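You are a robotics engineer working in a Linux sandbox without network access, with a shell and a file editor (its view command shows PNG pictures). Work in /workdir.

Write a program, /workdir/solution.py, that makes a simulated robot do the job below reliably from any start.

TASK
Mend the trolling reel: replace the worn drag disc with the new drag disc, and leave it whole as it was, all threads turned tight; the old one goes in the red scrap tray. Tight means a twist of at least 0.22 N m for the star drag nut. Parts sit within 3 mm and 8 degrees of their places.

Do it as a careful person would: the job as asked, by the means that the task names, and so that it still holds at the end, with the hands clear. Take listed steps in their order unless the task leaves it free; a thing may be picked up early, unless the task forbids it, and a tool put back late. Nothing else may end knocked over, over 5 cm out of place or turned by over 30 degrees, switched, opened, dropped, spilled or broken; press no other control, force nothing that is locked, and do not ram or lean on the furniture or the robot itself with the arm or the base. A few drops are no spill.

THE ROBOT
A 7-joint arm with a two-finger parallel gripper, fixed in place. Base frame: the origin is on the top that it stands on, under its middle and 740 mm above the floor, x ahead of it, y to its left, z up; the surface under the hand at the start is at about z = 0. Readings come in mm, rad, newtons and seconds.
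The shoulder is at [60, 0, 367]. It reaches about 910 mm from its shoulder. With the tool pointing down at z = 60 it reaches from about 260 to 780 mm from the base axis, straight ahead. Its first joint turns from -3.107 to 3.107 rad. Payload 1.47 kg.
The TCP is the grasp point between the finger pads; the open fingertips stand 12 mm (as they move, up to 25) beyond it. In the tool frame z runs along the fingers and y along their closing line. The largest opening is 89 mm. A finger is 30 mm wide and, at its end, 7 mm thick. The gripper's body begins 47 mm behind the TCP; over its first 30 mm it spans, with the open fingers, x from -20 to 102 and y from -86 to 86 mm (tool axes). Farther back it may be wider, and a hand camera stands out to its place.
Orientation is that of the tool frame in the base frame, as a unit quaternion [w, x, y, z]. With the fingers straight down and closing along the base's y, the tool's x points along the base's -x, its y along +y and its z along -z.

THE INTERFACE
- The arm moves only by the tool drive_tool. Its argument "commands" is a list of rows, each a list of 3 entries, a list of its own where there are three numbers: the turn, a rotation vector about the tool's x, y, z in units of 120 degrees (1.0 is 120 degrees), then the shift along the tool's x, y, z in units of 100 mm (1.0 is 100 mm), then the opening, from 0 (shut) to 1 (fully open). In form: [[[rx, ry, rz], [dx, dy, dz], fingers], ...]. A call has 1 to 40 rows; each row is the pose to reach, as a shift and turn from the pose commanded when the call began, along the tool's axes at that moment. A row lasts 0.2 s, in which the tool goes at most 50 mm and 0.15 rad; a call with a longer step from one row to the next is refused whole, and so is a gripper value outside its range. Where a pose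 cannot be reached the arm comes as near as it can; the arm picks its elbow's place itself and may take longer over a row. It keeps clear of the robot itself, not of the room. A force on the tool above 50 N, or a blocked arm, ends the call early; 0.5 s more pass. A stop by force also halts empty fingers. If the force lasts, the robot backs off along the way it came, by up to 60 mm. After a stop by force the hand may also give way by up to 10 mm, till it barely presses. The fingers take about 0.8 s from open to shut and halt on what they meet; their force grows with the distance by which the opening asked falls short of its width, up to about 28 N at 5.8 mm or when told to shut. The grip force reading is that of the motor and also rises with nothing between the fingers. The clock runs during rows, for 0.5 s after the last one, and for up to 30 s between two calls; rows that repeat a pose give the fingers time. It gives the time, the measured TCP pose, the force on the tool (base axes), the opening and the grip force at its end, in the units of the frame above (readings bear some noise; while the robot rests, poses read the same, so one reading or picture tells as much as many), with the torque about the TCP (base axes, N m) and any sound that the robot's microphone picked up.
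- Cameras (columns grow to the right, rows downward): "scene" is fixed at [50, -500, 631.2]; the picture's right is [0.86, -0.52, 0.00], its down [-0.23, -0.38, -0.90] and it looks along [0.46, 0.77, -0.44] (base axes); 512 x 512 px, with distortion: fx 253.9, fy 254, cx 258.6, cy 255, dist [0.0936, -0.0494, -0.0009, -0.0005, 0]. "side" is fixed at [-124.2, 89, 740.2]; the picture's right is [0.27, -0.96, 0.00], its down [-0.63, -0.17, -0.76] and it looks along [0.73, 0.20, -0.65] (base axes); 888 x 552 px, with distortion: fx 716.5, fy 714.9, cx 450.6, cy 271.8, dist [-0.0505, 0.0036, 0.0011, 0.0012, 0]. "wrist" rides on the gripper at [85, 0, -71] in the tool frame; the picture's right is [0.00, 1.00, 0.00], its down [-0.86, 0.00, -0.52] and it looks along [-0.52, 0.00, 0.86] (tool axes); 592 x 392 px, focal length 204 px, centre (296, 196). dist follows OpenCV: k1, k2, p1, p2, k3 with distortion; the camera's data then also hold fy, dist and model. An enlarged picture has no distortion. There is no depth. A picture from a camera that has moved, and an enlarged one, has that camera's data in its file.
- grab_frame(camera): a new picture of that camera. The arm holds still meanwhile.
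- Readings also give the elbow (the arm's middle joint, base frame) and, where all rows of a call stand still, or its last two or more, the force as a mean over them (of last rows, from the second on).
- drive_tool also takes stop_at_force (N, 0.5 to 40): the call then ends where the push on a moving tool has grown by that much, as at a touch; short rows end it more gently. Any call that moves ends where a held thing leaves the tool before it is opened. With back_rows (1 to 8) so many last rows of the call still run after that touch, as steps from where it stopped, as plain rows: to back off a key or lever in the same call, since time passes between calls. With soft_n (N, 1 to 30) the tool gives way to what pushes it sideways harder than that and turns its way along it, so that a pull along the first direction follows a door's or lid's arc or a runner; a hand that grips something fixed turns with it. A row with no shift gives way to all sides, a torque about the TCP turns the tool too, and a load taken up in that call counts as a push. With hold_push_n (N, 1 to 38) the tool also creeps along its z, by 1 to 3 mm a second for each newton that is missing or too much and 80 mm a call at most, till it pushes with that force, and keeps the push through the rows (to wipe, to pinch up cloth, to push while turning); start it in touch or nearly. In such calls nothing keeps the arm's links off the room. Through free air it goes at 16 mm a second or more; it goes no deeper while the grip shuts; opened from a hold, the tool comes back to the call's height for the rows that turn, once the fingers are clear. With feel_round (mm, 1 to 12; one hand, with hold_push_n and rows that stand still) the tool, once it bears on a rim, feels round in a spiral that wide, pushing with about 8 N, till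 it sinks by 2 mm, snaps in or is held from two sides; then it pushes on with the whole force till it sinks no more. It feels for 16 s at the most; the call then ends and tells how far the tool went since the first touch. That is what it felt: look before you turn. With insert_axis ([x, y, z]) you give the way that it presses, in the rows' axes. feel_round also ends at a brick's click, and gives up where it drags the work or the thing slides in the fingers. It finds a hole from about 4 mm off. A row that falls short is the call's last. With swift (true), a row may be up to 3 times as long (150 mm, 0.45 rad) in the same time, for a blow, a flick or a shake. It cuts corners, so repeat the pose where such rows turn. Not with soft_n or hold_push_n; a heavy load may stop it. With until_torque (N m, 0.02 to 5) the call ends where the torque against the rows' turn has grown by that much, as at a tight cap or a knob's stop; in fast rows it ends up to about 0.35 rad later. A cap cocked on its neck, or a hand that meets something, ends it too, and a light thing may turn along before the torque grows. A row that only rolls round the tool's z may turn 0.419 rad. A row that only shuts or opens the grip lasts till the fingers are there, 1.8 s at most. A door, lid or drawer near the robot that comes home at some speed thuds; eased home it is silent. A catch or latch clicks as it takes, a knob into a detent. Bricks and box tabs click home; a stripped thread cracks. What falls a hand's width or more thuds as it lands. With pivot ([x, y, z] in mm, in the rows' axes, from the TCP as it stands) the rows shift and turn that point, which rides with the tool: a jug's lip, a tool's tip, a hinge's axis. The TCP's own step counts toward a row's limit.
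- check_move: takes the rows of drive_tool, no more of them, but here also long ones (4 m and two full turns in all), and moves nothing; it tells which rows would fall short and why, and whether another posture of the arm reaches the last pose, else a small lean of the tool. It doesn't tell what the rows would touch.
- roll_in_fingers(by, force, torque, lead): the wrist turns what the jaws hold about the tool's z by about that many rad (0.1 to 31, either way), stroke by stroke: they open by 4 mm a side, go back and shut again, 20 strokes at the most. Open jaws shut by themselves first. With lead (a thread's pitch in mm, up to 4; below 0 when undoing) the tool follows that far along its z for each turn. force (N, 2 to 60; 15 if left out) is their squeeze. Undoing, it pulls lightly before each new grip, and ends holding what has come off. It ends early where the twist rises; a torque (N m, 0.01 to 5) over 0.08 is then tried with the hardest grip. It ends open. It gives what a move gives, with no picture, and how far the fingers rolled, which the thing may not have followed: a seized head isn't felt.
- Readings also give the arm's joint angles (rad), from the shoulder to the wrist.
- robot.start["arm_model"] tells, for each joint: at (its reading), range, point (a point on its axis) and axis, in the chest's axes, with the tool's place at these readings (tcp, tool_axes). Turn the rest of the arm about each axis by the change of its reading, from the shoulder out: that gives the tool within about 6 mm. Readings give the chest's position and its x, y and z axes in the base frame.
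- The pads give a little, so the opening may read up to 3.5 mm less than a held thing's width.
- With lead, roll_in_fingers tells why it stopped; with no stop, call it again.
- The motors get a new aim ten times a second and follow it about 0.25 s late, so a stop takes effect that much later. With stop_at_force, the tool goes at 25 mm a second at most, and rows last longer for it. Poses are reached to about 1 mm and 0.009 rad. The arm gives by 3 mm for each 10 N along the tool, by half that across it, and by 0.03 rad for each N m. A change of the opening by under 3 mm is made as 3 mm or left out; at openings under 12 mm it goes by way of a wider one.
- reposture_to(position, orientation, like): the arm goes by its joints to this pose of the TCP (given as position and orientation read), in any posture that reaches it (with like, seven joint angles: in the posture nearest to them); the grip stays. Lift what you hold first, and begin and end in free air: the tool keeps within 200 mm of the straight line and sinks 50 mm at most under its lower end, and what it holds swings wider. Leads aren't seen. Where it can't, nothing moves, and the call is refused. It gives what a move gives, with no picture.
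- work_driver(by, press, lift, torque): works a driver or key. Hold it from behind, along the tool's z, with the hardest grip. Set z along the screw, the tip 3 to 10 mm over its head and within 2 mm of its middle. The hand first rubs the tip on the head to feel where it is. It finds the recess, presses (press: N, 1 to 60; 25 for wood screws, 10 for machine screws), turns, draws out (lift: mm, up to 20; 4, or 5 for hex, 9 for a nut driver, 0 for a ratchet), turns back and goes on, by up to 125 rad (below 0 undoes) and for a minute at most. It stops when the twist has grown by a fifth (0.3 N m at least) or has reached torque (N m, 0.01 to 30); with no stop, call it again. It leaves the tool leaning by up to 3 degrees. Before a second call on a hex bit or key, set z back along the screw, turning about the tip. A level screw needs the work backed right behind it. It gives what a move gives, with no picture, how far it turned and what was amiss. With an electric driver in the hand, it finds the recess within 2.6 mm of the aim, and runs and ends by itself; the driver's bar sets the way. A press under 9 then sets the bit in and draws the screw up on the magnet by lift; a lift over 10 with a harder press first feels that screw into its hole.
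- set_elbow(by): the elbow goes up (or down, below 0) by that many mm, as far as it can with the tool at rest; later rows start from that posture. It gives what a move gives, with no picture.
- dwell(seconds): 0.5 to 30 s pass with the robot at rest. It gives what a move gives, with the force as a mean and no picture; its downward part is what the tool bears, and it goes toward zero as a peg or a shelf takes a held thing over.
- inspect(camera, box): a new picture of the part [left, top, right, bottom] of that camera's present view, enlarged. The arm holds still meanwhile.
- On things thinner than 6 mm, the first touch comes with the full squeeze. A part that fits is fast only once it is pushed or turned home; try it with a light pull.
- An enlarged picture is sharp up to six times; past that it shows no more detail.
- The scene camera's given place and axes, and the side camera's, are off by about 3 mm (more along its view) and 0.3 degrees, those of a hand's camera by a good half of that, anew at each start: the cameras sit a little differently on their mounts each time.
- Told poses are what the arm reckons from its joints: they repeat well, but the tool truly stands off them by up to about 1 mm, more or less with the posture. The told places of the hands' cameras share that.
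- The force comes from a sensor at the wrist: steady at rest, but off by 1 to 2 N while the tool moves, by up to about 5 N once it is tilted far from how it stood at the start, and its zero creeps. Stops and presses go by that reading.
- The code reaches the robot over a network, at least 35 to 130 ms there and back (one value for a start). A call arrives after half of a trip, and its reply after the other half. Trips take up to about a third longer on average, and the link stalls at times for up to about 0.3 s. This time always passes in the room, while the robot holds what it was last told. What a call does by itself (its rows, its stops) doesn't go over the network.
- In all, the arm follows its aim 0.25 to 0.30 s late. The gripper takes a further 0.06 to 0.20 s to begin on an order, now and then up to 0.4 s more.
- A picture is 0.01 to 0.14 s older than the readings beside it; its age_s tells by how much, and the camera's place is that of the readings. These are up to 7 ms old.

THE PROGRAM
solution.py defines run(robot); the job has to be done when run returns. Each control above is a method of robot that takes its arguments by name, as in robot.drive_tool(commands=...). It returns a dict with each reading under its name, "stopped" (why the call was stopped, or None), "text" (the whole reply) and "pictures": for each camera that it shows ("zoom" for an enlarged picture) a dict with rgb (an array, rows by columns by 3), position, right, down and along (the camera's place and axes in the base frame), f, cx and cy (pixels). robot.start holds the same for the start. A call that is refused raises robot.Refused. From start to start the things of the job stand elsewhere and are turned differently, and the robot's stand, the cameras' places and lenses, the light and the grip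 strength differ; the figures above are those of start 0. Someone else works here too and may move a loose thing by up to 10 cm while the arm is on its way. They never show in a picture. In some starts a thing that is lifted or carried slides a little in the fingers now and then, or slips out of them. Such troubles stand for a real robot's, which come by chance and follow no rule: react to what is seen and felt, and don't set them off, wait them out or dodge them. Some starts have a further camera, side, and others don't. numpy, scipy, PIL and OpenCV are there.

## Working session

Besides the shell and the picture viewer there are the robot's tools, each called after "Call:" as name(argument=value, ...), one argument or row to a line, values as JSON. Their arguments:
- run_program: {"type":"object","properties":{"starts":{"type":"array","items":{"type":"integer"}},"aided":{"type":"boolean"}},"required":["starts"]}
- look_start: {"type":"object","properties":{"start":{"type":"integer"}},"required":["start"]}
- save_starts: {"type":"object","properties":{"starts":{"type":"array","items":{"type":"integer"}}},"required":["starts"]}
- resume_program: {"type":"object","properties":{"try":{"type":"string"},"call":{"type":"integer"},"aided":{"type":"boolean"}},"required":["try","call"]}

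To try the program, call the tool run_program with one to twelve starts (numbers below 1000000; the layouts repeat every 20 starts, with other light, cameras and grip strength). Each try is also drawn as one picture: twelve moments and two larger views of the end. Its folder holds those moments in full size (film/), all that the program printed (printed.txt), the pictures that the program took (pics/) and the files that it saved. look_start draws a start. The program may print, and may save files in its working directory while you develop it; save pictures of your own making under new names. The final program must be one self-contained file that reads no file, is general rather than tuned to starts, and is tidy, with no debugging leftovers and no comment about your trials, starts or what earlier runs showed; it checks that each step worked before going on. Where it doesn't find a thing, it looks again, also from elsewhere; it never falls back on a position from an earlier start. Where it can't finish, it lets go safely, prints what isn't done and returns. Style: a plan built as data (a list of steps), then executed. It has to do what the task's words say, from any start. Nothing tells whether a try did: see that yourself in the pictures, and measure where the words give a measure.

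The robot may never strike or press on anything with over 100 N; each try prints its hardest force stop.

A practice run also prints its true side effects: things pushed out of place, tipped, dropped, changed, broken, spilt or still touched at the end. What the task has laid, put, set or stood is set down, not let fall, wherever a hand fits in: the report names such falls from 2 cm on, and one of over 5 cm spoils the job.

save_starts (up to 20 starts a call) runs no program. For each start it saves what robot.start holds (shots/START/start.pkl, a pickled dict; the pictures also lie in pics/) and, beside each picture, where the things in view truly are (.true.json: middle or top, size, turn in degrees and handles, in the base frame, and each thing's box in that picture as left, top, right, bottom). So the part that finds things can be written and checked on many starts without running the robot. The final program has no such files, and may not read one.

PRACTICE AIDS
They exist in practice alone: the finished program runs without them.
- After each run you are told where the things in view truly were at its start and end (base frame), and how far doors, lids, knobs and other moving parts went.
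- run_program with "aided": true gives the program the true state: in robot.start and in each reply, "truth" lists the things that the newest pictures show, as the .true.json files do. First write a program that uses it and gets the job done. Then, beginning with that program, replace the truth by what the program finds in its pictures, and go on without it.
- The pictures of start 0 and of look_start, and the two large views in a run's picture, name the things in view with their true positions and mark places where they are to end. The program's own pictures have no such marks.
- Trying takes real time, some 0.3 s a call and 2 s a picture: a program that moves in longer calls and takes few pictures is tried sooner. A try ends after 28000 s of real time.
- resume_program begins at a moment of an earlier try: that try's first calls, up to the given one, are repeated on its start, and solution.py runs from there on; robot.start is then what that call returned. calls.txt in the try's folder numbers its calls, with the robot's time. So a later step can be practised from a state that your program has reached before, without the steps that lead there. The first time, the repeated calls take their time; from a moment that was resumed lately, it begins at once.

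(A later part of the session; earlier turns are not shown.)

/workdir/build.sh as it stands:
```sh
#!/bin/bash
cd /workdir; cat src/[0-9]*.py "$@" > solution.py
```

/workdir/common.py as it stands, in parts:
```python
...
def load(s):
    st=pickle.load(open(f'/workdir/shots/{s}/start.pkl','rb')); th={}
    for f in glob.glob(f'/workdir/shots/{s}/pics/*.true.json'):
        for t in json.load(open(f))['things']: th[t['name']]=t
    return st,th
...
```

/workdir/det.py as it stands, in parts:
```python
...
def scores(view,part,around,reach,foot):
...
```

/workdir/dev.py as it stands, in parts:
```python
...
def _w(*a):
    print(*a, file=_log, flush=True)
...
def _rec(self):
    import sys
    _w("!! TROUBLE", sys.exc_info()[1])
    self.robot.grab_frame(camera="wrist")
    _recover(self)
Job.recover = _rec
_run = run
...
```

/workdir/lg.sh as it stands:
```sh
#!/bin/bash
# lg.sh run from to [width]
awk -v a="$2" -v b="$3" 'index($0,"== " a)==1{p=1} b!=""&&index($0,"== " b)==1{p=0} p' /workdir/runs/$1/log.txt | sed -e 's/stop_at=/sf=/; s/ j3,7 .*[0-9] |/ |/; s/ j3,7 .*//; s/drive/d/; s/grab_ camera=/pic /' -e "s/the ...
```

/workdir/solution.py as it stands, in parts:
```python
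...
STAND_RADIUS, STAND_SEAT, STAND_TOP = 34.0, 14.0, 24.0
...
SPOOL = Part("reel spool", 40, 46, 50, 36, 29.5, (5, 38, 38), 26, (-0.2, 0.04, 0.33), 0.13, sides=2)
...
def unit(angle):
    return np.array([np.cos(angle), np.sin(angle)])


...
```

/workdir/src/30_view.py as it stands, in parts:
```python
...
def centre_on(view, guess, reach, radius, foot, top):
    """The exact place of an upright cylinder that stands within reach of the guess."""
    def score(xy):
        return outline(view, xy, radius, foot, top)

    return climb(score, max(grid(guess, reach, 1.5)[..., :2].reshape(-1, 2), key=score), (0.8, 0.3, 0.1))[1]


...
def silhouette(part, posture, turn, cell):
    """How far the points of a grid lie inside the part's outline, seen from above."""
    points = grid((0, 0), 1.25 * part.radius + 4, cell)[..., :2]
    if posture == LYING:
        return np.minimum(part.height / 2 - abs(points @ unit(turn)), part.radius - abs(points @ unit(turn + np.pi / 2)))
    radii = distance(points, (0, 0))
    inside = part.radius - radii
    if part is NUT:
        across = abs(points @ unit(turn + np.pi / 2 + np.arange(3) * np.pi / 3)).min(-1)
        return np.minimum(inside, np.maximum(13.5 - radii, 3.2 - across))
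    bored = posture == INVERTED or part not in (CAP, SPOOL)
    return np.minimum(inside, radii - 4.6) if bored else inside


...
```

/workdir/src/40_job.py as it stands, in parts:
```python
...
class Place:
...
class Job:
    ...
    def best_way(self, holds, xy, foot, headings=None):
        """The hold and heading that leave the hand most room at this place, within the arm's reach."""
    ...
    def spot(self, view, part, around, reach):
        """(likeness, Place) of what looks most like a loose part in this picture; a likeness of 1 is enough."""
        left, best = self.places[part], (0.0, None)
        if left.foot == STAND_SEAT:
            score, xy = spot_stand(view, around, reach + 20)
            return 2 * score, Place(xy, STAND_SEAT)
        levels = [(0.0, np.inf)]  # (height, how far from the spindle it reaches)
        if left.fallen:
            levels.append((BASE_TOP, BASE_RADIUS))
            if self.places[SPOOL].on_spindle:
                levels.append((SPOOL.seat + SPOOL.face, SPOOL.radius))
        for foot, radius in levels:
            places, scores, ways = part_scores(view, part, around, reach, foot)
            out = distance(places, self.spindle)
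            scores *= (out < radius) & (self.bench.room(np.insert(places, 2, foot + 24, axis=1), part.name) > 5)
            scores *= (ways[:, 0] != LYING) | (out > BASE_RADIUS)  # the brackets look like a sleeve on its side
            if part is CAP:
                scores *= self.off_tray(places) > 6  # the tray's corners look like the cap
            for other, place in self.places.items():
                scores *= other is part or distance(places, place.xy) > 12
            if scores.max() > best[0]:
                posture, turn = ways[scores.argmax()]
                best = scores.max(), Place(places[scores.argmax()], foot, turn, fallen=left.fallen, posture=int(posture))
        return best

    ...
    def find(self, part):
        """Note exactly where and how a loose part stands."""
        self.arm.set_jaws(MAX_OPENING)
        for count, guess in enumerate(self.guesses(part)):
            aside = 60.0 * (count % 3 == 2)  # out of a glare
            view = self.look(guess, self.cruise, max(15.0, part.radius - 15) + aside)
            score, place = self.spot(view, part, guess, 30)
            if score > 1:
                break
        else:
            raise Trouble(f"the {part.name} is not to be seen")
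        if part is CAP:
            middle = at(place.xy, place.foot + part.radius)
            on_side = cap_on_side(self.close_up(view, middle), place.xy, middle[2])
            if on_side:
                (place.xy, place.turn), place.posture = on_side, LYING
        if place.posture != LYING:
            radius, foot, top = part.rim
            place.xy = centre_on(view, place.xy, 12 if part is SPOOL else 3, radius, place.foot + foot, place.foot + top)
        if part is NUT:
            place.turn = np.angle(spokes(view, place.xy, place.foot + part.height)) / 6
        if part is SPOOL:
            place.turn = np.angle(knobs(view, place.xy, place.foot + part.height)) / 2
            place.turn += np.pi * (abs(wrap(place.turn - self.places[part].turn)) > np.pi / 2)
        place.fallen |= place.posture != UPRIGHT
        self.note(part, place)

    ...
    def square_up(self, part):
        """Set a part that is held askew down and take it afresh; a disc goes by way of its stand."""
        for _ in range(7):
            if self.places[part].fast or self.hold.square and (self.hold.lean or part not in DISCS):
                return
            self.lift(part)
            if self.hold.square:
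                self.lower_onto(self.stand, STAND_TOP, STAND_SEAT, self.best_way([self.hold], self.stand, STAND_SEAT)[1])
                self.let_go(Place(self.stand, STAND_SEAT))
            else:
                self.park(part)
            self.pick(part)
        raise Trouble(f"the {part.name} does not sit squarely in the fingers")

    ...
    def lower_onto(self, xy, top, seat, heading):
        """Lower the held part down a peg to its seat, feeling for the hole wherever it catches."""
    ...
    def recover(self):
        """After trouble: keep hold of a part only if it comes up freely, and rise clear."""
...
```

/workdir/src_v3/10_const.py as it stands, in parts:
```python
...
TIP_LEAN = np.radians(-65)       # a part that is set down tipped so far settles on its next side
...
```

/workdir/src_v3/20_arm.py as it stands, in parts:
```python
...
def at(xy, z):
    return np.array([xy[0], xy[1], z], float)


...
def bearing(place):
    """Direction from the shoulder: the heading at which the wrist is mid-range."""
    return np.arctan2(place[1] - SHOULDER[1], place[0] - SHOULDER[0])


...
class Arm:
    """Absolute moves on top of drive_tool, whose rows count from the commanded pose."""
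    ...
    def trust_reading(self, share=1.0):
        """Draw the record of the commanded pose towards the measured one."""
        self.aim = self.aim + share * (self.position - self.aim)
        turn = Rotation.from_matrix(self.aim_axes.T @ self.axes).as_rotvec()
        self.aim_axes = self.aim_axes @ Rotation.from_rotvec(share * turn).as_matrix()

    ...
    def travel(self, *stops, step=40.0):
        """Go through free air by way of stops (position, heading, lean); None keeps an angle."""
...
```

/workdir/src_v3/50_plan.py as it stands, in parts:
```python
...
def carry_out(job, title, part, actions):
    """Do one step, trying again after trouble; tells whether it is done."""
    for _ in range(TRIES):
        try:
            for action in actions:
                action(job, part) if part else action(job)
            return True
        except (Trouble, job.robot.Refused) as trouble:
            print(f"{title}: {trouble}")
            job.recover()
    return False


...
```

```bash
cd /workdir && python3 - <<'EOF'
def sub(f, a, b, n=1):
    s=open(f).read(); assert s.count(a)>=1, (f,a); open(f,'w').write(s.replace(a,b,n))
V='src/30_view.py'; J='src/40_job.py'; P='src/50_plan.py'
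sub(P,'''        except (Trouble, job.robot.Refused) as trouble:
            print(f"{title}: {trouble}")
            job.recover()
''','''        except Exception as trouble:
            print(f"{title}: {trouble}")
            job.recover()
''')
sub(V,'''        return np.minimum(part.height / 2 - abs(points @ unit(turn)), part.radius - abs(points @ unit(turn + np.pi / 2)))
''','''        along, across = abs(points @ unit(turn)), abs(points @ unit(turn + np.pi / 2))
        return np.minimum(part.height / 2 - along, part.radius - across)
''')
sub(J,'''                best = scores.max(), Place(places[scores.argmax()], foot, turn, fallen=left.fallen, posture=int(posture))
''','''                place = Place(places[scores.argmax()], foot, turn, fallen=left.fallen, posture=int(posture))
                best = scores.max(), place
''')
sub(J,'''            place.xy = centre_on(view, place.xy, 12 if part is SPOOL else 3, radius, place.foot + foot, place.foot + top)
''','''            reach = 12 if part is SPOOL else 3
            place.xy = centre_on(view, place.xy, reach, radius, place.foot + foot, place.foot + top)
''')
sub(J,'''                self.lower_onto(self.stand, STAND_TOP, STAND_SEAT, self.best_way([self.hold], self.stand, STAND_SEAT)[1])
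''','''                heading = self.best_way([self.hold], self.stand, STAND_SEAT)[1]
                self.lower_onto(self.stand, STAND_TOP, STAND_SEAT, heading)
''')
sub('dev.py','''    _w("!! TROUBLE", sys.exc_info()[1])
''','''    _w("!! TROUBLE", sys.exc_info()[1])
    if sys.exc_info()[0] not in (Trouble, None):
        import traceback; _w("!! CRASH", traceback.format_exc()); print("CRASH")
''')
EOF
./build.sh && python3 -c "exec(open('solution.py').read())" && wc solution.py
```

```text
 1261  7081 59089 solution.py
```

Call:
run_program(
  starts=[140,141,142,143,144,145,146,147,148,149,150,151],
)

```text
start 140: the program ran to its end; ended at 346 s after 167 calls; force stops 0; side effects: none; picture: runs/034_start140/film.png
truly, at the start (base frame, mm): new drag disc middle [502.0, 216.0, 17.0], turned -30.0 degrees; reel spool middle [380.0, 285.0, 63.0], turned 0.0 degrees; pressure ring middle [380.0, 285.0, 82.0], turned 0.0 degrees; spacer sleeve middle [380.0, 285.0, 93.0], turned 0.0 degrees; star drag nut middle [380.0, 285.0, 107.0], turned 0.0 degrees; spindle cap middle [380.0, 285.0, 127.0], turned 0.0 degrees; red scrap tray inside top [692.0, 269.0, 4.0], turned -23.0 degrees; peg stand middle [502.0, 216.0, 12.0], turned -30.0 degrees; leaflet middle [480.0, 503.0, 133.0], turned -16.0 degrees; red scrap tray middle [692.0, 269.0, 11.0], turned -23.0 degrees
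truly, at the end (base frame, mm): new drag disc middle [502.0, 216.0, 17.0], turned -30.0 degrees; reel spool middle [580.0, 108.0, 23.0], turned 12.0 degrees; pressure ring middle [204.0, 325.0, 4.0], turned 66.0 degrees; spacer sleeve middle [388.0, 76.0, 7.0], turned -1.0 degrees; star drag nut middle [460.0, 116.0, 7.0], turned 78.0 degrees; spindle cap middle [333.0, 117.0, 8.0], turned 23.0 degrees; worn drag disc middle [139.0, 381.0, 3.0], turned -55.0 degrees; red scrap tray inside top [692.0, 269.0, 4.0], turned -23.0 degrees; leaflet middle [480.0, 503.0, 133.0], turned -16.0 degrees
take off the sleeve: the spacer sleeve slipped out of the fingers
put the worn disc in the tray: the arm did not get where it was sent
put the worn disc in the tray: the arm did not get where it was sent
put the worn disc in the tray: the arm did not get where it was sent
put the worn disc in the tray: the arm did not get where it was sent
put the worn disc in the tray: the arm did not get where it was sent
put the worn disc in the tray: the arm did not get where it was sent
put the worn disc in the tray: the arm did not get where it was sent
Not done: put the worn disc in the tray; fit the new disc; fit the spool; fit the pressure ring; fit the sleeve; screw the nut tight; push on the cap; move the hand clear

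start 141: the program ran to its end; ended at 567 s after 288 calls; force stops 0; side effects: none; picture: runs/034_start141/film.png
truly, at the start (base frame, mm): new drag disc middle [536.0, 239.0, 17.0], turned 3.0 degrees; reel spool middle [330.0, 285.0, 63.0], turned 0.0 degrees; pressure ring middle [330.0, 285.0, 82.0], turned 0.0 degrees; spacer sleeve middle [330.0, 285.0, 93.0], turned 0.0 degrees; star drag nut middle [330.0, 285.0, 107.0], turned 0.0 degrees; spindle cap middle [330.0, 285.0, 127.0], turned 0.0 degrees; red scrap tray inside top [667.0, 361.0, 4.0], turned -3.0 degrees; peg stand middle [536.0, 239.0, 12.0], turned 3.0 degrees
truly, at the end (base frame, mm): reel spool middle [330.0, 285.0, 63.0], turned 1.0 degrees; pressure ring middle [330.0, 285.0, 82.0], turned 0.0 degrees; star drag nut middle [330.0, 285.0, 107.0], turned 56.0 degrees; spindle cap middle [330.0, 285.0, 127.0], turned 0.0 degrees; worn drag disc middle [667.0, 364.0, 7.0], turned 129.0 degrees; red scrap tray inside top [667.0, 361.0, 4.0], turned -3.0 degrees; leaflet middle [352.0, 506.0, 133.0], turned 1.0 degrees; peg stand middle [536.0, 239.0, 12.0], turned 3.0 degrees
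The reel is mended.

start 142: the program ran to its end; ended at 604 s after 307 calls; force stops 0; side effects: none; picture: runs/034_start142/film.png
truly, at the start (base frame, mm): new drag disc middle [274.0, -542.0, 17.0], turned -85.0 degrees; reel spool middle [285.0, -330.0, 63.0], turned -90.0 degrees; pressure ring middle [285.0, -330.0, 82.0], turned -90.0 degrees; spacer sleeve middle [285.0, -330.0, 93.0], turned -90.0 degrees; star drag nut middle [285.0, -330.0, 107.0], turned -90.0 degrees; spindle cap middle [285.0, -330.0, 127.0], turned -90.0 degrees; red scrap tray inside top [214.0, -694.0, 4.0], turned -76.0 degrees; leaflet middle [507.0, -312.0, 133.0], turned -79.0 degrees; peg stand middle [274.0, -542.0, 12.0], turned -85.0 degrees
truly, at the end (base frame, mm): new drag disc middle [285.0, -331.0, 37.0], turned -59.0 degrees; reel spool middle [285.0, -330.0, 63.0], turned -90.0 degrees; pressure ring middle [285.0, -331.0, 82.0], turned -91.0 degrees; spacer sleeve middle [285.0, -330.0, 93.0], turned -72.0 degrees; star drag nut middle [285.0, -330.0, 107.0], turned -35.0 degrees; spindle cap middle [285.0, -330.0, 127.0], turned -89.0 degrees; worn drag disc middle [211.0, -695.0, 7.0], turned -130.0 degrees; red scrap tray inside top [214.0, -695.0, 4.0], turned -76.0 degrees; leaflet middle [507.0, -312.0, 133.0], turned -79.0 degrees; peg stand middle [274.0, -542.0, 12.0], turned -85.0 degrees
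fit the sleeve: the fingers shut on 0 mm, not on the spacer sleeve
The reel is mended.

start 143: the program ran to its end; ended at 672 s after 342 calls; force stops 0; side effects: none; picture: runs/034_start143/film.png
truly, at the start (base frame, mm): new drag disc middle [230.0, -495.0, 17.0], turned -106.0 degrees; reel spool middle [285.0, -330.0, 63.0], turned -90.0 degrees; pressure ring middle [285.0, -330.0, 82.0], turned -90.0 degrees; spacer sleeve middle [285.0, -330.0, 93.0], turned -90.0 degrees; star drag nut middle [285.0, -330.0, 107.0], turned -90.0 degrees; spindle cap middle [285.0, -330.0, 127.0], turned -90.0 degrees; red scrap tray inside top [267.0, -670.0, 4.0], turned -69.0 degrees; peg stand middle [230.0, -495.0, 12.0], turned -106.0 degrees
truly, at the end (base frame, mm): new drag disc middle [285.0, -330.0, 37.0], turned 164.0 degrees; reel spool middle [285.0, -330.0, 63.0], turned -90.0 degrees; pressure ring middle [284.0, -330.0, 82.0], turned 67.0 degrees; spacer sleeve middle [285.0, -330.0, 93.0], turned -90.0 degrees; star drag nut middle [285.0, -330.0, 107.0], turned -31.0 degrees; spindle cap middle [285.0, -330.0, 127.0], turned -91.0 degrees; worn drag disc middle [264.0, -671.0, 7.0], turned 177.0 degrees; red scrap tray inside top [267.0, -670.0, 4.0], turned -69.0 degrees; leaflet middle [543.0, -305.0, 133.0], turned -93.0 degrees; peg stand middle [230.0, -495.0, 12.0], turned -106.0 degrees; red scrap tray middle [267.0, -670.0, 11.0], turned -69.0 degrees
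take off the worn disc: the worn drag disc slipped out of the fingers
fit the spool: the reel spool slipped out of the fingers
fit the pressure ring: the pressure ring slipped out of the fingers
fit the pressure ring: the pressure ring slipped out of the fingers
The reel is mended.

start 144: the program ran to its end; ended at 533 s after 276 calls; force stops 0; side effects: none; picture: runs/034_start144/film.png
truly, at the start (base frame, mm): new drag disc middle [511.0, 120.0, 17.0], turned -12.0 degrees; reel spool middle [330.0, 185.0, 63.0], turned 0.0 degrees; pressure ring middle [330.0, 185.0, 82.0], turned 0.0 degrees; spacer sleeve middle [330.0, 185.0, 93.0], turned 0.0 degrees; star drag nut middle [330.0, 185.0, 107.0], turned 0.0 degrees; spindle cap middle [330.0, 185.0, 127.0], turned 0.0 degrees; red scrap tray inside top [663.0, 278.0, 4.0], turned 15.0 degrees; peg stand middle [511.0, 120.0, 12.0], turned -12.0 degrees
truly, at the end (base frame, mm): new drag disc middle [330.0, 185.0, 37.0], turned -68.0 degrees; reel spool middle [331.0, 185.0, 63.0], turned 0.0 degrees; pressure ring middle [330.0, 185.0, 82.0], turned 0.0 degrees; spacer sleeve middle [330.0, 185.0, 93.0], turned 0.0 degrees; star drag nut middle [330.0, 185.0, 107.0], turned 56.0 degrees; spindle cap middle [330.0, 185.0, 127.0], turned -1.0 degrees; worn drag disc middle [663.0, 282.0, 7.0], turned 68.0 degrees; red scrap tray inside top [663.0, 278.0, 4.0], turned 15.0 degrees; peg stand middle [511.0, 120.0, 12.0], turned -12.0 degrees; leaflet middle [365.0, 473.0, 133.0], turned -1.0 degrees
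The reel is mended.

start 145: the program ran to its end; ended at 645 s after 312 calls; force stops 0; side effects: none; picture: runs/034_start145/film.png
truly, at the start (base frame, mm): new drag disc middle [558.0, 307.0, 17.0], turned -8.0 degrees; reel spool middle [380.0, 285.0, 63.0], turned 0.0 degrees; pressure ring middle [380.0, 285.0, 82.0], turned 0.0 degrees; spacer sleeve middle [380.0, 285.0, 93.0], turned 0.0 degrees; star drag nut middle [380.0, 285.0, 107.0], turned 0.0 degrees; spindle cap middle [380.0, 285.0, 127.0], turned 0.0 degrees; red scrap tray inside top [561.0, 131.0, 4.0], turned 27.0 degrees; red scrap tray middle [561.0, 131.0, 11.0], turned 27.0 degrees
truly, at the end (base frame, mm): new drag disc middle [380.0, 285.0, 37.0], turned 18.0 degrees; reel spool middle [380.0, 285.0, 63.0], turned 0.0 degrees; pressure ring middle [380.0, 285.0, 82.0], turned 0.0 degrees; spacer sleeve middle [380.0, 285.0, 93.0], turned -67.0 degrees; star drag nut middle [380.0, 285.0, 107.0], turned 58.0 degrees; spindle cap middle [380.0, 285.0, 127.0], turned -21.0 degrees; worn drag disc middle [564.0, 129.0, 7.0], turned -19.0 degrees; red scrap tray inside top [561.0, 131.0, 4.0], turned 27.0 degrees; leaflet middle [447.0, 506.0, 133.0], turned -7.0 degrees; peg stand middle [558.0, 307.0, 12.0], turned -8.0 degrees; red scrap tray middle [561.0, 131.0, 11.0], turned 27.0 degrees
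take off the sleeve: the spacer sleeve slipped out of the fingers
The reel is mended.

start 146: the program ran to its end; ended at 585 s after 309 calls; force stops 0; side effects: none; picture: runs/034_start146/film.png
truly, at the start (base frame, mm): new drag disc middle [184.0, 627.0, 17.0], turned 58.0 degrees; reel spool middle [103.0, 506.0, 63.0], turned 45.0 degrees; pressure ring middle [103.0, 506.0, 82.0], turned 45.0 degrees; spacer sleeve middle [103.0, 506.0, 93.0], turned 45.0 degrees; star drag nut middle [103.0, 506.0, 107.0], turned 45.0 degrees; spindle cap middle [103.0, 506.0, 127.0], turned 45.0 degrees; red scrap tray inside top [345.0, 558.0, 4.0], turned 38.0 degrees
truly, at the end (base frame, mm): new drag disc middle [103.0, 506.0, 37.0], turned 139.0 degrees; reel spool middle [103.0, 506.0, 63.0], turned 45.0 degrees; pressure ring middle [102.0, 506.0, 82.0], turned 45.0 degrees; spacer sleeve middle [102.0, 506.0, 93.0], turned 45.0 degrees; star drag nut middle [103.0, 506.0, 107.0], turned 82.0 degrees; spindle cap middle [103.0, 506.0, 127.0], turned 45.0 degrees; red scrap tray inside top [345.0, 558.0, 4.0], turned 38.0 degrees; leaflet middle [-112.0, 633.0, 133.0], turned 56.0 degrees; peg stand middle [184.0, 627.0, 12.0], turned 58.0 degrees; red scrap tray middle [345.0, 558.0, 11.0], turned 38.0 degrees
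The reel is mended.

start 147: the program ran to its end; ended at 553 s after 282 calls; force stops 0; side effects: none; picture: runs/034_start147/film.png
truly, at the start (base frame, mm): new drag disc middle [502.0, 336.0, 17.0], turned -18.0 degrees; reel spool middle [330.0, 285.0, 63.0], turned 0.0 degrees; pressure ring middle [330.0, 285.0, 82.0], turned 0.0 degrees; spacer sleeve middle [330.0, 285.0, 93.0], turned 0.0 degrees; star drag nut middle [330.0, 285.0, 107.0], turned 0.0 degrees; spindle cap middle [330.0, 285.0, 127.0], turned 0.0 degrees; red scrap tray inside top [695.0, 225.0, 4.0], turned 14.0 degrees; peg stand middle [502.0, 336.0, 12.0], turned -18.0 degrees; red scrap tray middle [695.0, 225.0, 11.0], turned 14.0 degrees
truly, at the end (base frame, mm): new drag disc middle [330.0, 285.0, 37.0], turned 67.0 degrees; reel spool middle [330.0, 285.0, 63.0], turned 0.0 degrees; pressure ring middle [330.0, 285.0, 82.0], turned 0.0 degrees; spacer sleeve middle [330.0, 285.0, 93.0], turned 0.0 degrees; star drag nut middle [330.0, 285.0, 107.0], turned 54.0 degrees; spindle cap middle [330.0, 285.0, 127.0], turned -1.0 degrees; worn drag disc middle [696.0, 228.0, 7.0], turned 70.0 degrees; red scrap tray inside top [696.0, 225.0, 4.0], turned 14.0 degrees; leaflet middle [263.0, 551.0, 133.0], turned 6.0 degrees; peg stand middle [502.0, 336.0, 12.0], turned -18.0 degrees
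The reel is mended.

start 148: the program ran to its end; ended at 555 s after 285 calls; force stops 0; side effects: none; picture: runs/034_start148/film.png
truly, at the start (base frame, mm): new drag disc middle [499.0, 121.0, 17.0], turned 32.0 degrees; reel spool middle [330.0, 185.0, 63.0], turned 0.0 degrees; pressure ring middle [330.0, 185.0, 82.0], turned 0.0 degrees; spacer sleeve middle [330.0, 185.0, 93.0], turned 0.0 degrees; star drag nut middle [330.0, 185.0, 107.0], turned 0.0 degrees; spindle cap middle [330.0, 185.0, 127.0], turned 0.0 degrees; red scrap tray inside top [674.0, 105.0, 4.0], turned 8.0 degrees; leaflet middle [405.0, 458.0, 133.0], turned 2.0 degrees; peg stand middle [499.0, 121.0, 12.0], turned 32.0 degrees; red scrap tray middle [674.0, 105.0, 11.0], turned 8.0 degrees
truly, at the end (base frame, mm): new drag disc middle [330.0, 185.0, 37.0], turned -9.0 degrees; reel spool middle [330.0, 185.0, 63.0], turned 0.0 degrees; pressure ring middle [330.0, 185.0, 82.0], turned 0.0 degrees; spacer sleeve middle [330.0, 185.0, 93.0], turned 0.0 degrees; star drag nut middle [330.0, 185.0, 107.0], turned 57.0 degrees; spindle cap middle [330.0, 185.0, 127.0], turned 0.0 degrees; worn drag disc middle [674.0, 108.0, 7.0], turned 79.0 degrees; red scrap tray inside top [674.0, 105.0, 4.0], turned 8.0 degrees; peg stand middle [499.0, 121.0, 12.0], turned 32.0 degrees; leaflet middle [405.0, 458.0, 133.0], turned 2.0 degrees
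The reel is mended.

start 149: the program ran to its end; ended at 565 s after 279 calls; force stops 0; side effects: none; picture: runs/034_start149/film.png
truly, at the start (base frame, mm): new drag disc middle [499.0, 171.0, 17.0], turned 12.0 degrees; reel spool middle [330.0, 235.0, 63.0], turned 0.0 degrees; pressure ring middle [330.0, 235.0, 82.0], turned 0.0 degrees; spacer sleeve middle [330.0, 235.0, 93.0], turned 0.0 degrees; star drag nut middle [330.0, 235.0, 107.0], turned 0.0 degrees; spindle cap middle [330.0, 235.0, 127.0], turned 0.0 degrees; red scrap tray inside top [705.0, 286.0, 4.0], turned 9.0 degrees; leaflet middle [459.0, 490.0, 133.0], turned -5.0 degrees; peg stand middle [499.0, 171.0, 12.0], turned 12.0 degrees
truly, at the end (base frame, mm): new drag disc middle [330.0, 235.0, 37.0], turned 32.0 degrees; reel spool middle [330.0, 235.0, 63.0], turned 0.0 degrees; pressure ring middle [330.0, 235.0, 82.0], turned 0.0 degrees; spacer sleeve middle [331.0, 235.0, 93.0], turned 0.0 degrees; star drag nut middle [330.0, 235.0, 107.0], turned 56.0 degrees; spindle cap middle [330.0, 235.0, 127.0], turned 1.0 degrees; worn drag disc middle [706.0, 287.0, 7.0], turned 89.0 degrees; red scrap tray inside top [705.0, 286.0, 4.0], turned 9.0 degrees; peg stand middle [499.0, 171.0, 12.0], turned 12.0 degrees; leaflet middle [459.0, 490.0, 133.0], turned -5.0 degrees
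The reel is mended.

start 150: the program ran to its end; ended at 559 s after 290 calls; force stops 0; side effects: none; picture: runs/034_start150/film.png
truly, at the start (base frame, mm): new drag disc middle [312.0, 344.0, 17.0], turned -107.0 degrees; reel spool middle [285.0, 570.0, 63.0], turned -90.0 degrees; pressure ring middle [285.0, 570.0, 82.0], turned -90.0 degrees; spacer sleeve middle [285.0, 570.0, 93.0], turned -90.0 degrees; star drag nut middle [285.0, 570.0, 107.0], turned -90.0 degrees; spindle cap middle [285.0, 570.0, 127.0], turned -90.0 degrees; red scrap tray inside top [403.0, 227.0, 4.0], turned -94.0 degrees; red scrap tray middle [403.0, 227.0, 11.0], turned -94.0 degrees; peg stand middle [312.0, 344.0, 12.0], turned -107.0 degrees; leaflet middle [574.0, 540.0, 133.0], turned -89.0 degrees; bulk line spool middle [540.0, 10.0, 27.0], turned -90.0 degrees
truly, at the end (base frame, mm): new drag disc middle [285.0, 570.0, 37.0], turned -108.0 degrees; reel spool middle [285.0, 570.0, 63.0], turned -90.0 degrees; pressure ring middle [285.0, 570.0, 82.0], turned -90.0 degrees; spacer sleeve middle [285.0, 570.0, 93.0], turned -90.0 degrees; star drag nut middle [285.0, 570.0, 107.0], turned 22.0 degrees; spindle cap middle [285.0, 570.0, 127.0], turned -90.0 degrees; worn drag disc middle [406.0, 227.0, 7.0], turned 108.0 degrees; red scrap tray inside top [403.0, 227.0, 4.0], turned -94.0 degrees; leaflet middle [574.0, 540.0, 133.0], turned -89.0 degrees; peg stand middle [312.0, 344.0, 12.0], turned -107.0 degrees
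The reel is mended.

start 151: the program ran to its end; ended at 556 s after 288 calls; force stops 0; side effects: none; picture: runs/034_start151/film.png
truly, at the start (base frame, mm): new drag disc middle [496.0, 332.0, 17.0], turned -27.0 degrees; reel spool middle [330.0, 285.0, 63.0], turned 0.0 degrees; pressure ring middle [330.0, 285.0, 82.0], turned 0.0 degrees; spacer sleeve middle [330.0, 285.0, 93.0], turned 0.0 degrees; star drag nut middle [330.0, 285.0, 107.0], turned 0.0 degrees; spindle cap middle [330.0, 285.0, 127.0], turned 0.0 degrees; red scrap tray inside top [665.0, 301.0, 4.0], turned 3.0 degrees; leaflet middle [348.0, 523.0, 133.0], turned -9.0 degrees; peg stand middle [496.0, 332.0, 12.0], turned -27.0 degrees
truly, at the end (base frame, mm): new drag disc middle [330.0, 285.0, 37.0], turned 10.0 degrees; reel spool middle [330.0, 285.0, 63.0], turned 0.0 degrees; pressure ring middle [330.0, 285.0, 82.0], turned 0.0 degrees; spacer sleeve middle [330.0, 285.0, 93.0], turned 0.0 degrees; star drag nut middle [330.0, 285.0, 107.0], turned 50.0 degrees; spindle cap middle [330.0, 285.0, 127.0], turned -22.0 degrees; worn drag disc middle [664.0, 305.0, 7.0], turned 122.0 degrees; red scrap tray inside top [665.0, 301.0, 4.0], turned 3.0 degrees; leaflet middle [348.0, 523.0, 133.0], turned -9.0 degrees; peg stand middle [496.0, 332.0, 12.0], turned -27.0 degrees; red scrap tray middle [665.0, 301.0, 11.0], turned 3.0 degrees
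The reel is mended.
```

```bash
cd /workdir; tail -40 runs/034_start140/calls.txt | cut -c1-260
```

```text
128 278.0 s drive_tool
129 278.9 s drive_tool
130 280.1 s drive_tool
131 281.7 s drive_tool
132 284.5 s drive_tool
133 288.8 s drive_tool
134 290.0 s drive_tool
135 294.8 s drive_tool
136 297.8 s drive_tool
137 301.0 s drive_tool
138 301.8 s drive_tool
139 303.1 s drive_tool
140 304.5 s drive_tool
141 304.5 s check_move
142 304.6 s check_move
143 304.6 s check_move
144 304.7 s check_move
145 304.7 s check_move
146 304.8 s check_move
147 304.8 s check_move
148 310.1 s drive_tool
149 315.7 s drive_tool
150 317.5 s drive_tool
151 322.7 s drive_tool
152 326.3 s drive_tool
153 327.8 s drive_tool
154 328.8 s drive_tool
155 329.6 s drive_tool
156 330.5 s drive_tool
157 331.5 s drive_tool
158 332.3 s drive_tool
159 332.4 s check_move
160 332.4 s check_move
161 332.5 s check_move
162 336.8 s drive_tool
163 339.2 s drive_tool
164 340.1 s drive_tool
165 341.3 s drive_tool
166 342.9 s drive_tool
167 345.7 s drive_tool
```

View /workdir/runs/034_start140/film.png

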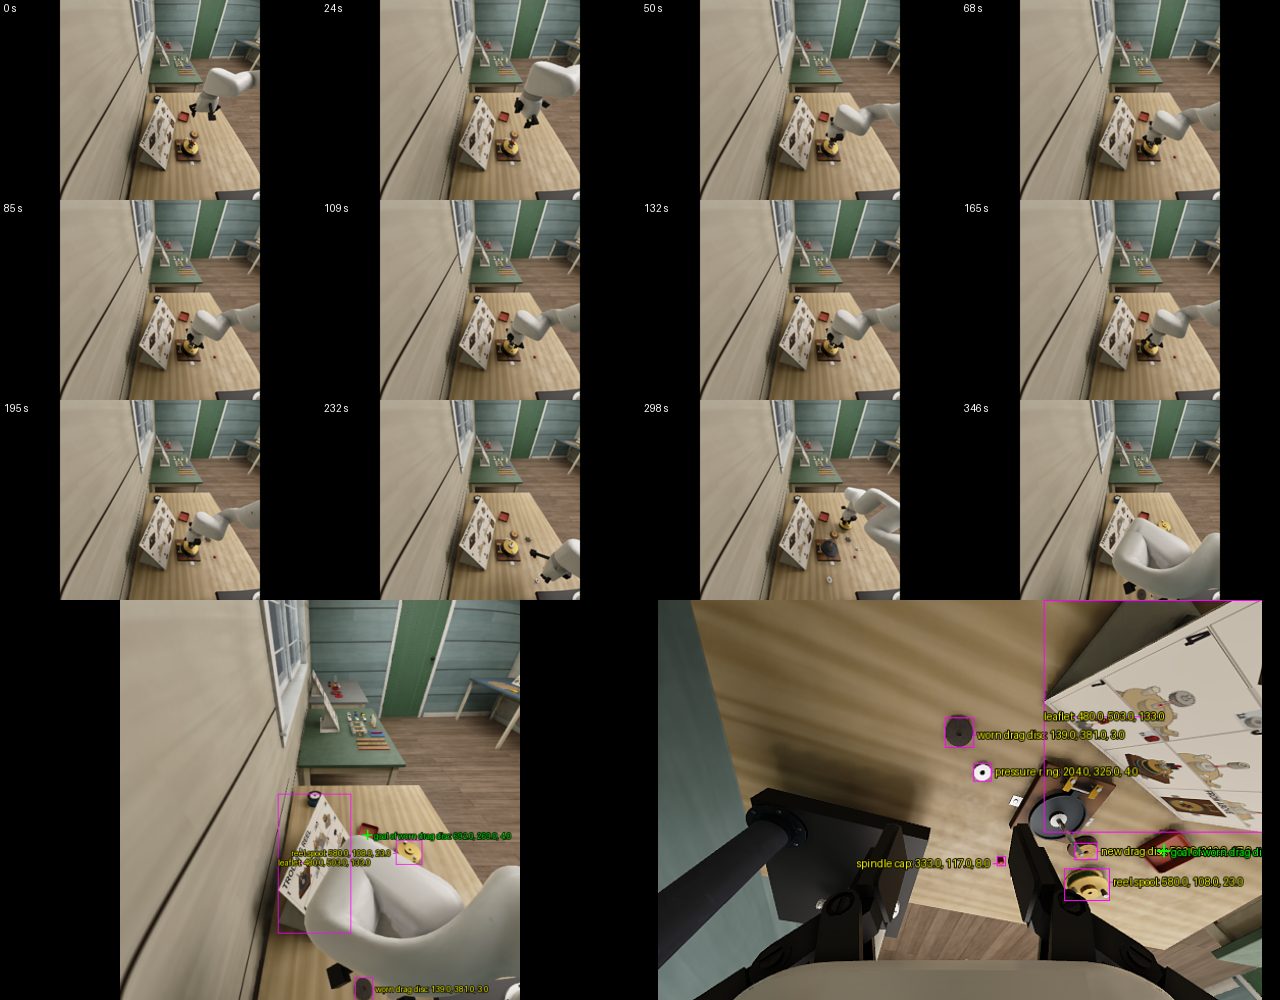

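```bash
cd /workdir && cp solution.py clean_v1.py && ./build.sh dev.py
```

```text
(no output)
```

Call:
run_program(
  starts=[140,143],
  aided=true,
)

```text
start 140: the program ran to its end; ended at 578 s after 290 calls; force stops 0; side effects: none; picture: runs/035_start140/film.png
truly, at the start (base frame, mm): new drag disc middle [502.0, 216.0, 17.0], turned -30.0 degrees; reel spool middle [380.0, 285.0, 63.0], turned 0.0 degrees; pressure ring middle [380.0, 285.0, 82.0], turned 0.0 degrees; spacer sleeve middle [380.0, 285.0, 93.0], turned 0.0 degrees; star drag nut middle [380.0, 285.0, 107.0], turned 0.0 degrees; spindle cap middle [380.0, 285.0, 127.0], turned 0.0 degrees; red scrap tray inside top [692.0, 269.0, 4.0], turned -23.0 degrees; peg stand middle [502.0, 216.0, 12.0], turned -30.0 degrees; leaflet middle [480.0, 503.0, 133.0], turned -16.0 degrees; red scrap tray middle [692.0, 269.0, 11.0], turned -23.0 degrees
truly, at the end (base frame, mm): new drag disc middle [380.0, 285.0, 37.0], turned -104.0 degrees; reel spool middle [380.0, 285.0, 63.0], turned 0.0 degrees; pressure ring middle [381.0, 285.0, 82.0], turned 0.0 degrees; spacer sleeve middle [380.0, 285.0, 93.0], turned 0.0 degrees; star drag nut middle [380.0, 285.0, 107.0], turned 57.0 degrees; spindle cap middle [380.0, 285.0, 127.0], turned 0.0 degrees; worn drag disc middle [692.0, 270.0, 7.0], turned 116.0 degrees; red scrap tray inside top [692.0, 269.0, 4.0], turned -23.0 degrees; leaflet middle [480.0, 503.0, 133.0], turned -16.0 degrees; peg stand middle [502.0, 216.0, 12.0], turned -30.0 degrees; red scrap tray middle [692.0, 269.0, 11.0], turned -23.0 degrees
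The reel is mended.

start 143: the program ran to its end; ended at 562 s after 282 calls; force stops 0; side effects: none; picture: runs/035_start143/film.png
truly, at the start (base frame, mm): new drag disc middle [230.0, -495.0, 17.0], turned -106.0 degrees; reel spool middle [285.0, -330.0, 63.0], turned -90.0 degrees; pressure ring middle [285.0, -330.0, 82.0], turned -90.0 degrees; spacer sleeve middle [285.0, -330.0, 93.0], turned -90.0 degrees; star drag nut middle [285.0, -330.0, 107.0], turned -90.0 degrees; spindle cap middle [285.0, -330.0, 127.0], turned -90.0 degrees; red scrap tray inside top [267.0, -670.0, 4.0], turned -69.0 degrees; peg stand middle [230.0, -495.0, 12.0], turned -106.0 degrees
truly, at the end (base frame, mm): new drag disc middle [285.0, -331.0, 37.0], turned 164.0 degrees; reel spool middle [285.0, -330.0, 63.0], turned -90.0 degrees; pressure ring middle [285.0, -330.0, 82.0], turned -90.0 degrees; spacer sleeve middle [285.0, -330.0, 93.0], turned -90.0 degrees; star drag nut middle [285.0, -330.0, 107.0], turned -33.0 degrees; spindle cap middle [285.0, -330.0, 127.0], turned -90.0 degrees; worn drag disc middle [265.0, -670.0, 7.0], turned -149.0 degrees; red scrap tray inside top [267.0, -670.0, 4.0], turned -69.0 degrees; leaflet middle [543.0, -305.0, 133.0], turned -93.0 degrees; peg stand middle [230.0, -495.0, 12.0], turned -106.0 degrees; red scrap tray middle [267.0, -670.0, 11.0], turned -69.0 degrees
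The reel is mended.
```

```bash
cd /workdir && ./lg.sh 035_start140 "take off the worn" "fit the new" 220 | cut -c1-170 | head -40; grep -E "^ *1[45][0-9] " runs/035_start140/log.txt | grep -o "^ *[0-9]* .\{6\}\|j3,7.\{10\}" | paste - - | head -0
cat > t9.py <<'EOF'


def run(robot):
    print(robot.start["text"])
    arm = Arm(robot)
    arm.jaws = 0
    o = robot.grab_frame(camera="scene")
    for m in robot.start["arm_model"]["joints"] if "arm_model" in robot.start else []: print(m)
EOF
./build.sh t9.py
```

```text
== take off the worn disc
 122 check4  | every row is in reach
   HEADING -48 (bearing 42) [ 5.6  0.  18.2]
 123 d11  t253 p[381.8,280.2,164.6] F[-0.1,0.1,0.8] Tz0.00 w60.8
 124 d25 sf=4 t259 p[382.3,280.8,54.7] F[-0.2,0.1,0.7] Tz0.00 w60.8
 125 d1  t260 p[382.6,280.4,55.4] F[0.0,0.2,1.0] Tz0.00 w47.6
 126 d23 sf=10 t266 p[382.3,280.6,165.9] F[-0.2,0.1,1.2] Tz-0.01 w47.6
== put the worn disc in the tray
 127 d15  t269 p[664.5,255.8,209.2] F[0.1,0.1,0.0] Tz0.00 w47.6
 128 pic wrist | new  [502,216,17] y-30 t0; spool [580,108,23] y11 t0; ring [204,324,4] y66 t0; sleeve [389,76,7] y13 t0; nut [460,117,7] y77 t0; cap [333,117,8] y23 t0; 
   TRAY [691.  268.8] 157
 129 d12  t273 p[688.4,263.4,67.0] F[0.2,0.2,0.0] Tz0.00 w47.6
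 130 d23 sf=3 t276 p[689.0,263.4,36.3] F[0.2,0.0,0.5] Tz0.00 w47.6 | stop 13: force; [line]
 131 d1  t277 p[689.1,263.3,36.3] F[-0.1,0.0,0.4] Tz0.00 w47.6
 132 d1  t278 p[689.1,263.3,36.2] F[-0.1,-0.4,0.2] Tz0.00 w56.6
 133 d5  t279 p[689.0,263.5,166.3] F[-0.2,-0.1,0.3] Tz0.00 w56.6
 134 d11  t282 p[668.0,259.1,209.6] F[-0.1,-0.1,0.1] Tz0.00 w56.6
 135 pic wrist | new  [502,216,17] y-30 t0; spool [580,108,23] y11 t0; ring [204,324,4] y66 t0; sleeve [389,76,7] y13 t0; nut [460,117,7] y77 t0; cap [333,117,8] y23 t0; 
   TRAY [691.6 269.2] 157
   INTRAY True
```

Call:
resume_program(
  try="034_start140",
  call=152,
)

```text
start 140: the program crashed; ended at 326 s after 1 calls; force stops 0; side effects: reel worn is still touched; picture: runs/036_start140/film.png
truly, at the start (base frame, mm): new drag disc middle [502.0, 216.0, 17.0], turned -30.0 degrees; reel spool middle [380.0, 285.0, 63.0], turned 0.0 degrees; pressure ring middle [380.0, 285.0, 82.0], turned 0.0 degrees; spacer sleeve middle [380.0, 285.0, 93.0], turned 0.0 degrees; star drag nut middle [380.0, 285.0, 107.0], turned 0.0 degrees; spindle cap middle [380.0, 285.0, 127.0], turned 0.0 degrees; red scrap tray inside top [692.0, 269.0, 4.0], turned -23.0 degrees; peg stand middle [502.0, 216.0, 12.0], turned -30.0 degrees; leaflet middle [480.0, 503.0, 133.0], turned -16.0 degrees; red scrap tray middle [692.0, 269.0, 11.0], turned -23.0 degrees
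truly, at the end (base frame, mm): new drag disc middle [502.0, 216.0, 17.0], turned -30.0 degrees; reel spool middle [580.0, 108.0, 23.0], turned 12.0 degrees; pressure ring middle [204.0, 325.0, 4.0], turned 66.0 degrees; spacer sleeve middle [388.0, 76.0, 7.0], turned -1.0 degrees; star drag nut middle [460.0, 116.0, 7.0], turned 78.0 degrees; spindle cap middle [333.0, 117.0, 8.0], turned 23.0 degrees; worn drag disc middle [526.0, 269.0, 192.0], turned -73.0 degrees; red scrap tray inside top [692.0, 269.0, 4.0], turned -23.0 degrees; peg stand middle [502.0, 216.0, 12.0], turned -30.0 degrees; red scrap tray middle [692.0, 269.0, 11.0], turned -23.0 degrees; leaflet middle [480.0, 503.0, 133.0], turned -16.0 degrees
clock: 326.3
position: [526.0, 268.2, 211.1]
orientation: [0.085, 0.71, 0.694, -0.087]
wrist_force: [0.2, 0.0, -0.3]
ft_torque: [0.0, 0.02, -0.01]
width: 48.0
grip_force: 27.7
joint angles: [0.773, 1.368, -1.178, 0.459, -2.239, -1.672, 1.93]
elbow: [301.9, 168.8, 406.0]
out of reach, approached as far as the arm can: row 14 (row 14: joint 6 at its end (1 is at the shoulder); short by 9.0 mm and 0.052 rad)
joints allow a turn about the tool's z of: [1.222, -5.061]
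chest position: [0.2, 0.0, 367.0]
chest axes: [[1.0, -0.0001, 0.0], [0.0001, 1.0, 0.0], [0.0, 0.0, 1.0]]
Traceback (most recent call last):
  File "solution.py", line 1269, in run
    for m in robot.start["arm_model"]["joints"] if "arm_model" in robot.start else []: print(m)
             ~~~~~~~~~~~~~~~~~~~~~~~~^^^^^^^^^^
KeyError: 'joints'
```

```bash
cd /workdir && for d in runs/024_* runs/033_* runs/035_*; do echo -n "$d "; grep -o "j3,7 [-0-9.]* [-0-9.]*" $d/log.txt | awk 'NR>6{a=$2<0?-$2:$2; if(a>m)m=a; l=$2; b=$3<0?-$3:$3; if(b>n)n=b} END{print "max|j3|",m,"last",l,"max|j7|",n}'; done; python3 - <<'EOF'
import pickle
st=pickle.load(open('/workdir/shots/0/start.pkl','rb'))
print(st['arm_model'])
EOF
```

```text
runs/024_start40 max|j3| 1.0 last 1.0 max|j7| 2.2
runs/024_start41 max|j3| 0.6 last 0.5 max|j7| 2.2
runs/024_start42 max|j3| 1 last -0.5 max|j7| 2.2
runs/024_start43 max|j3| 2.6 last -0.5 max|j7| 2.2
runs/024_start44 max|j3| 2.4 last 2.4 max|j7| 2.1
runs/024_start45 max|j3| 2.2 last 2.0 max|j7| 2.2
runs/024_start46 max|j3| 0.4 last 0.4 max|j7| 2.1
runs/024_start47 max|j3| 0.6 last 0.5 max|j7| 2.2
runs/024_start48 max|j3| 0.9 last 0.5 max|j7| 2.1
runs/024_start49 max|j3| 2.8 last 2.5 max|j7| 2.2
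runs/024_start50 max|j3| 0.7 last -0.1 max|j7| 2.2
runs/024_start51 max|j3| 0.8 last 0.7 max|j7| 2.2
runs/033_start61 max|j3| 2.8 last 1.1 max|j7| 3.1
runs/033_start63 max|j3| 2.4 last -1.1 max|j7| 3.1
runs/033_start64 max|j3| 1.7 last -0.2 max|j7| 3.1
runs/033_start66 max|j3| 2.0 last 1.2 max|j7| 3.1
runs/033_start70 max|j3| 1.7 last 1.0 max|j7| 3.0
runs/033_start74 max|j3| 2.4 last -0.2 max|j7| 3.1
runs/035_start140 max|j3| 1.1 last 1.1 max|j7| 2.2
runs/035_start143 max|j3| 0.7 last -0.3 max|j7| 2.2
{'at': [1.01421, -0.14504, 0.11502, 1.94517, 0.01763, 1.34006, -2.01725], 'range': [[-3.05433, 3.05433], [-2.02458, 2.05949], [-3.05433, 3.05433], [-0.05236, 3.15905], [-3.05433, 3.05433], [-1.65806, 3.10669], [-3.05433, 3.05433]], 'point': [[60.0, 0.0, 0.0], [60.0, 0.0, 0.0], [37.6, -36.0, 290.0], [59.8, 11.0, 297.5], [210.2, 328.3, 294.8], [210.2, 328.3, 294.8], [243.0, 396.9, 197.8]], 'axis': [[0.0, 0.0, 1.0], [-0.8491, 0.5283, 0.0], [-0.0763, -0.1227, 0.9895], [-0.9035, 0.4283, -0.0166], [0.4205, 0.8781, -0.2282], [-0.9019, 0.432, 0.0006], [-0.0003, 0.0007, -1.0]], 'slides': [False, False, False, False, False, False, False], 'tcp': [243.0, 397.0, 48.0], 'tool_axes': [[-1.0, 0.0003, 0.0003], [0.0003, 1.0, 0.0007], [-0.0003, 0.0007, -1.0]]}
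```

```bash
cd /workdir && cat > t9.py <<'EOF'


def run(robot):
    arm = Arm(robot)
    arm.jaws = 0
    def show(tag):
        print(tag, arm.reading["position"], arm.reading["joint angles"], arm.reading["elbow"], arm.width, arm.reading["stopped"], "%.0f" % arm.reading["clock"])
    print(arm.travel((at((380, 285), 380), bearing((380, 285)), 0.0))); show("up")
    ahead = bearing(arm.position)
    try:
        arm.reading = robot.reposture_to(position=arm.reading["position"], orientation=arm.reading["orientation"], like=[ahead, 0, 0, 1.9, 0, 1.4, 0])
        show("reposture"); print(arm.reading["text"][-400:])
    except robot.Refused as e:
        print("refused", e)
    arm.trust_reading()
    # tipping at several headings
    for xy in ((388, 76), (300, 150), (580, 108)):
      for turn in (0, 0.4, 0.8, 1.3, 1.8, 2.1):
        b = bearing(xy)
        arm.travel((at(xy, 250), b + turn, 0.0)); 
        arm.travel((at(xy, 130), b + turn, TIP_LEAN)); show("tip %s %.1f" % (xy, turn))
        arm.travel((at(xy, 250), b + turn, TIP_LEAN), (at(xy, 250), b + turn, 0.0), (at(xy, 380), b, 0.0)); show("   back")
        try:
            arm.reading = robot.reposture_to(position=arm.reading["position"], orientation=arm.reading["orientation"], like=[b, 0, 0, 1.9, 0, 1.4, 0]); arm.trust_reading()
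        except robot.Refused as e:
            print("refused", e)
EOF
./build.sh t9.py
```

```text
(no output)
```

Call:
resume_program(
  try="034_start140",
  call=152,
)

```text
start 140: the program crashed; ended at 443 s after 49 calls; force stops 0; side effects: reel worn is still touched; picture: runs/037_start140/film.png
truly, at the start (base frame, mm): new drag disc middle [502.0, 216.0, 17.0], turned -30.0 degrees; reel spool middle [380.0, 285.0, 63.0], turned 0.0 degrees; pressure ring middle [380.0, 285.0, 82.0], turned 0.0 degrees; spacer sleeve middle [380.0, 285.0, 93.0], turned 0.0 degrees; star drag nut middle [380.0, 285.0, 107.0], turned 0.0 degrees; spindle cap middle [380.0, 285.0, 127.0], turned 0.0 degrees; red scrap tray inside top [692.0, 269.0, 4.0], turned -23.0 degrees; peg stand middle [502.0, 216.0, 12.0], turned -30.0 degrees; leaflet middle [480.0, 503.0, 133.0], turned -16.0 degrees; red scrap tray middle [692.0, 269.0, 11.0], turned -23.0 degrees
truly, at the end (base frame, mm): new drag disc middle [502.0, 216.0, 17.0], turned -30.0 degrees; reel spool middle [580.0, 108.0, 23.0], turned 12.0 degrees; pressure ring middle [204.0, 325.0, 4.0], turned 66.0 degrees; spacer sleeve middle [388.0, 76.0, 7.0], turned -1.0 degrees; star drag nut middle [460.0, 116.0, 7.0], turned 78.0 degrees; spindle cap middle [333.0, 117.0, 8.0], turned 23.0 degrees; worn drag disc middle [281.0, 163.0, 256.0], turned 60.0 degrees; red scrap tray inside top [692.0, 269.0, 4.0], turned -23.0 degrees; peg stand middle [502.0, 216.0, 12.0], turned -30.0 degrees; leaflet middle [480.0, 503.0, 133.0], turned -16.0 degrees
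174.4] [1.92, 1.48, -1.466, 3.161, -0.768, -1.651, 1.337] [9.0, 292.0, 388.0] 47.2 None 403
   back [301.6, 150.7, 175.3] [1.92, 1.48, -1.471, 3.161, -0.775, -1.651, 1.337] [8.9, 293.3, 389.2] 47.2 None 404
refused it found no way there; nothing moved
tip (300, 150) 0.4 [299.9, 150.4, 170.5] [1.1, 0.518, -1.162, 3.142, -1.059, -1.271, 0.077] [177.0, 123.9, 611.1] 47.2 None 408
   back [300.3, 150.5, 201.9] [1.091, 0.745, -1.157, 3.142, -1.052, -1.644, 0.086] [200.9, 167.9, 568.0] 47.2 None 409
refused it found no way there; nothing moved
tip (300, 150) 0.8 [299.9, 149.7, 129.6] [0.185, 1.014, -0.459, 2.726, -1.433, -1.588, -0.489] [333.2, 27.9, 482.1] 47.2 None 415
   back [300.1, 149.9, 380.0] [-1.077, -0.66, 1.079, 2.1, -2.566, -1.421, 2.386] [25.0, 163.0, 614.0] 47.2 None 421
refused it found no way there; nothing moved
tip (300, 150) 1.3 [299.9, 150.8, 130.2] [-2.812, -1.035, 2.574, 2.351, -1.817, -1.564, -0.284] [328.9, 61.9, 478.0] 47.2 None 427
   back [300.4, 150.1, 250.4] [-1.801, 0.047, 2.295, 2.309, -3.081, -0.845, 1.738] [103.0, 12.0, 661.0] 47.2 None 431
refused it found no way there; nothing moved
tip (300, 150) 1.8 [298.9, 153.3, 187.8] [-1.007, -0.623, 1.861, 2.347, -3.047, -0.688, -1.485] [5.1, 182.1, 595.9] 47.2 None 439
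   back [280.6, 173.0, 271.1] [-0.747, -0.562, 1.356, 2.292, -2.841, -0.951, -0.682] [-13.1, 137.0, 621.1] 47.2 None 443
refused it found no way there; nothing moved
Traceback (most recent call last):
  File "solution.py", line 1281, in run
    arm.travel((at(xy, 250), b + turn, 0.0));
    ~~~~~~~~~~^^^^^^^^^^^^^^^^^^^^^^^^^^^^^^
  File "solution.py", line 212, in travel
    done = self.follow(self.route(stops, step))
  File "solution.py", line 178, in follow
    if self.drive([self.row(*pose) for pose in batch], **options):
       ~~~~~~~~~~^^^^^^^^^^^^^^^^^^^^^^^^^^^^^^^^^^^^^^^^^^^^^^^^
  File "solution.py", line 164, in drive
    self.reading = self.robot.drive_tool(commands=rows, **options)
                   ~~~~~~~~~~~~~~~~~~~~~^^^^^^^^^^^^^^^^^^^^^^^^^^
Refused: row 1 steps farther than a row can; nothing moved
```

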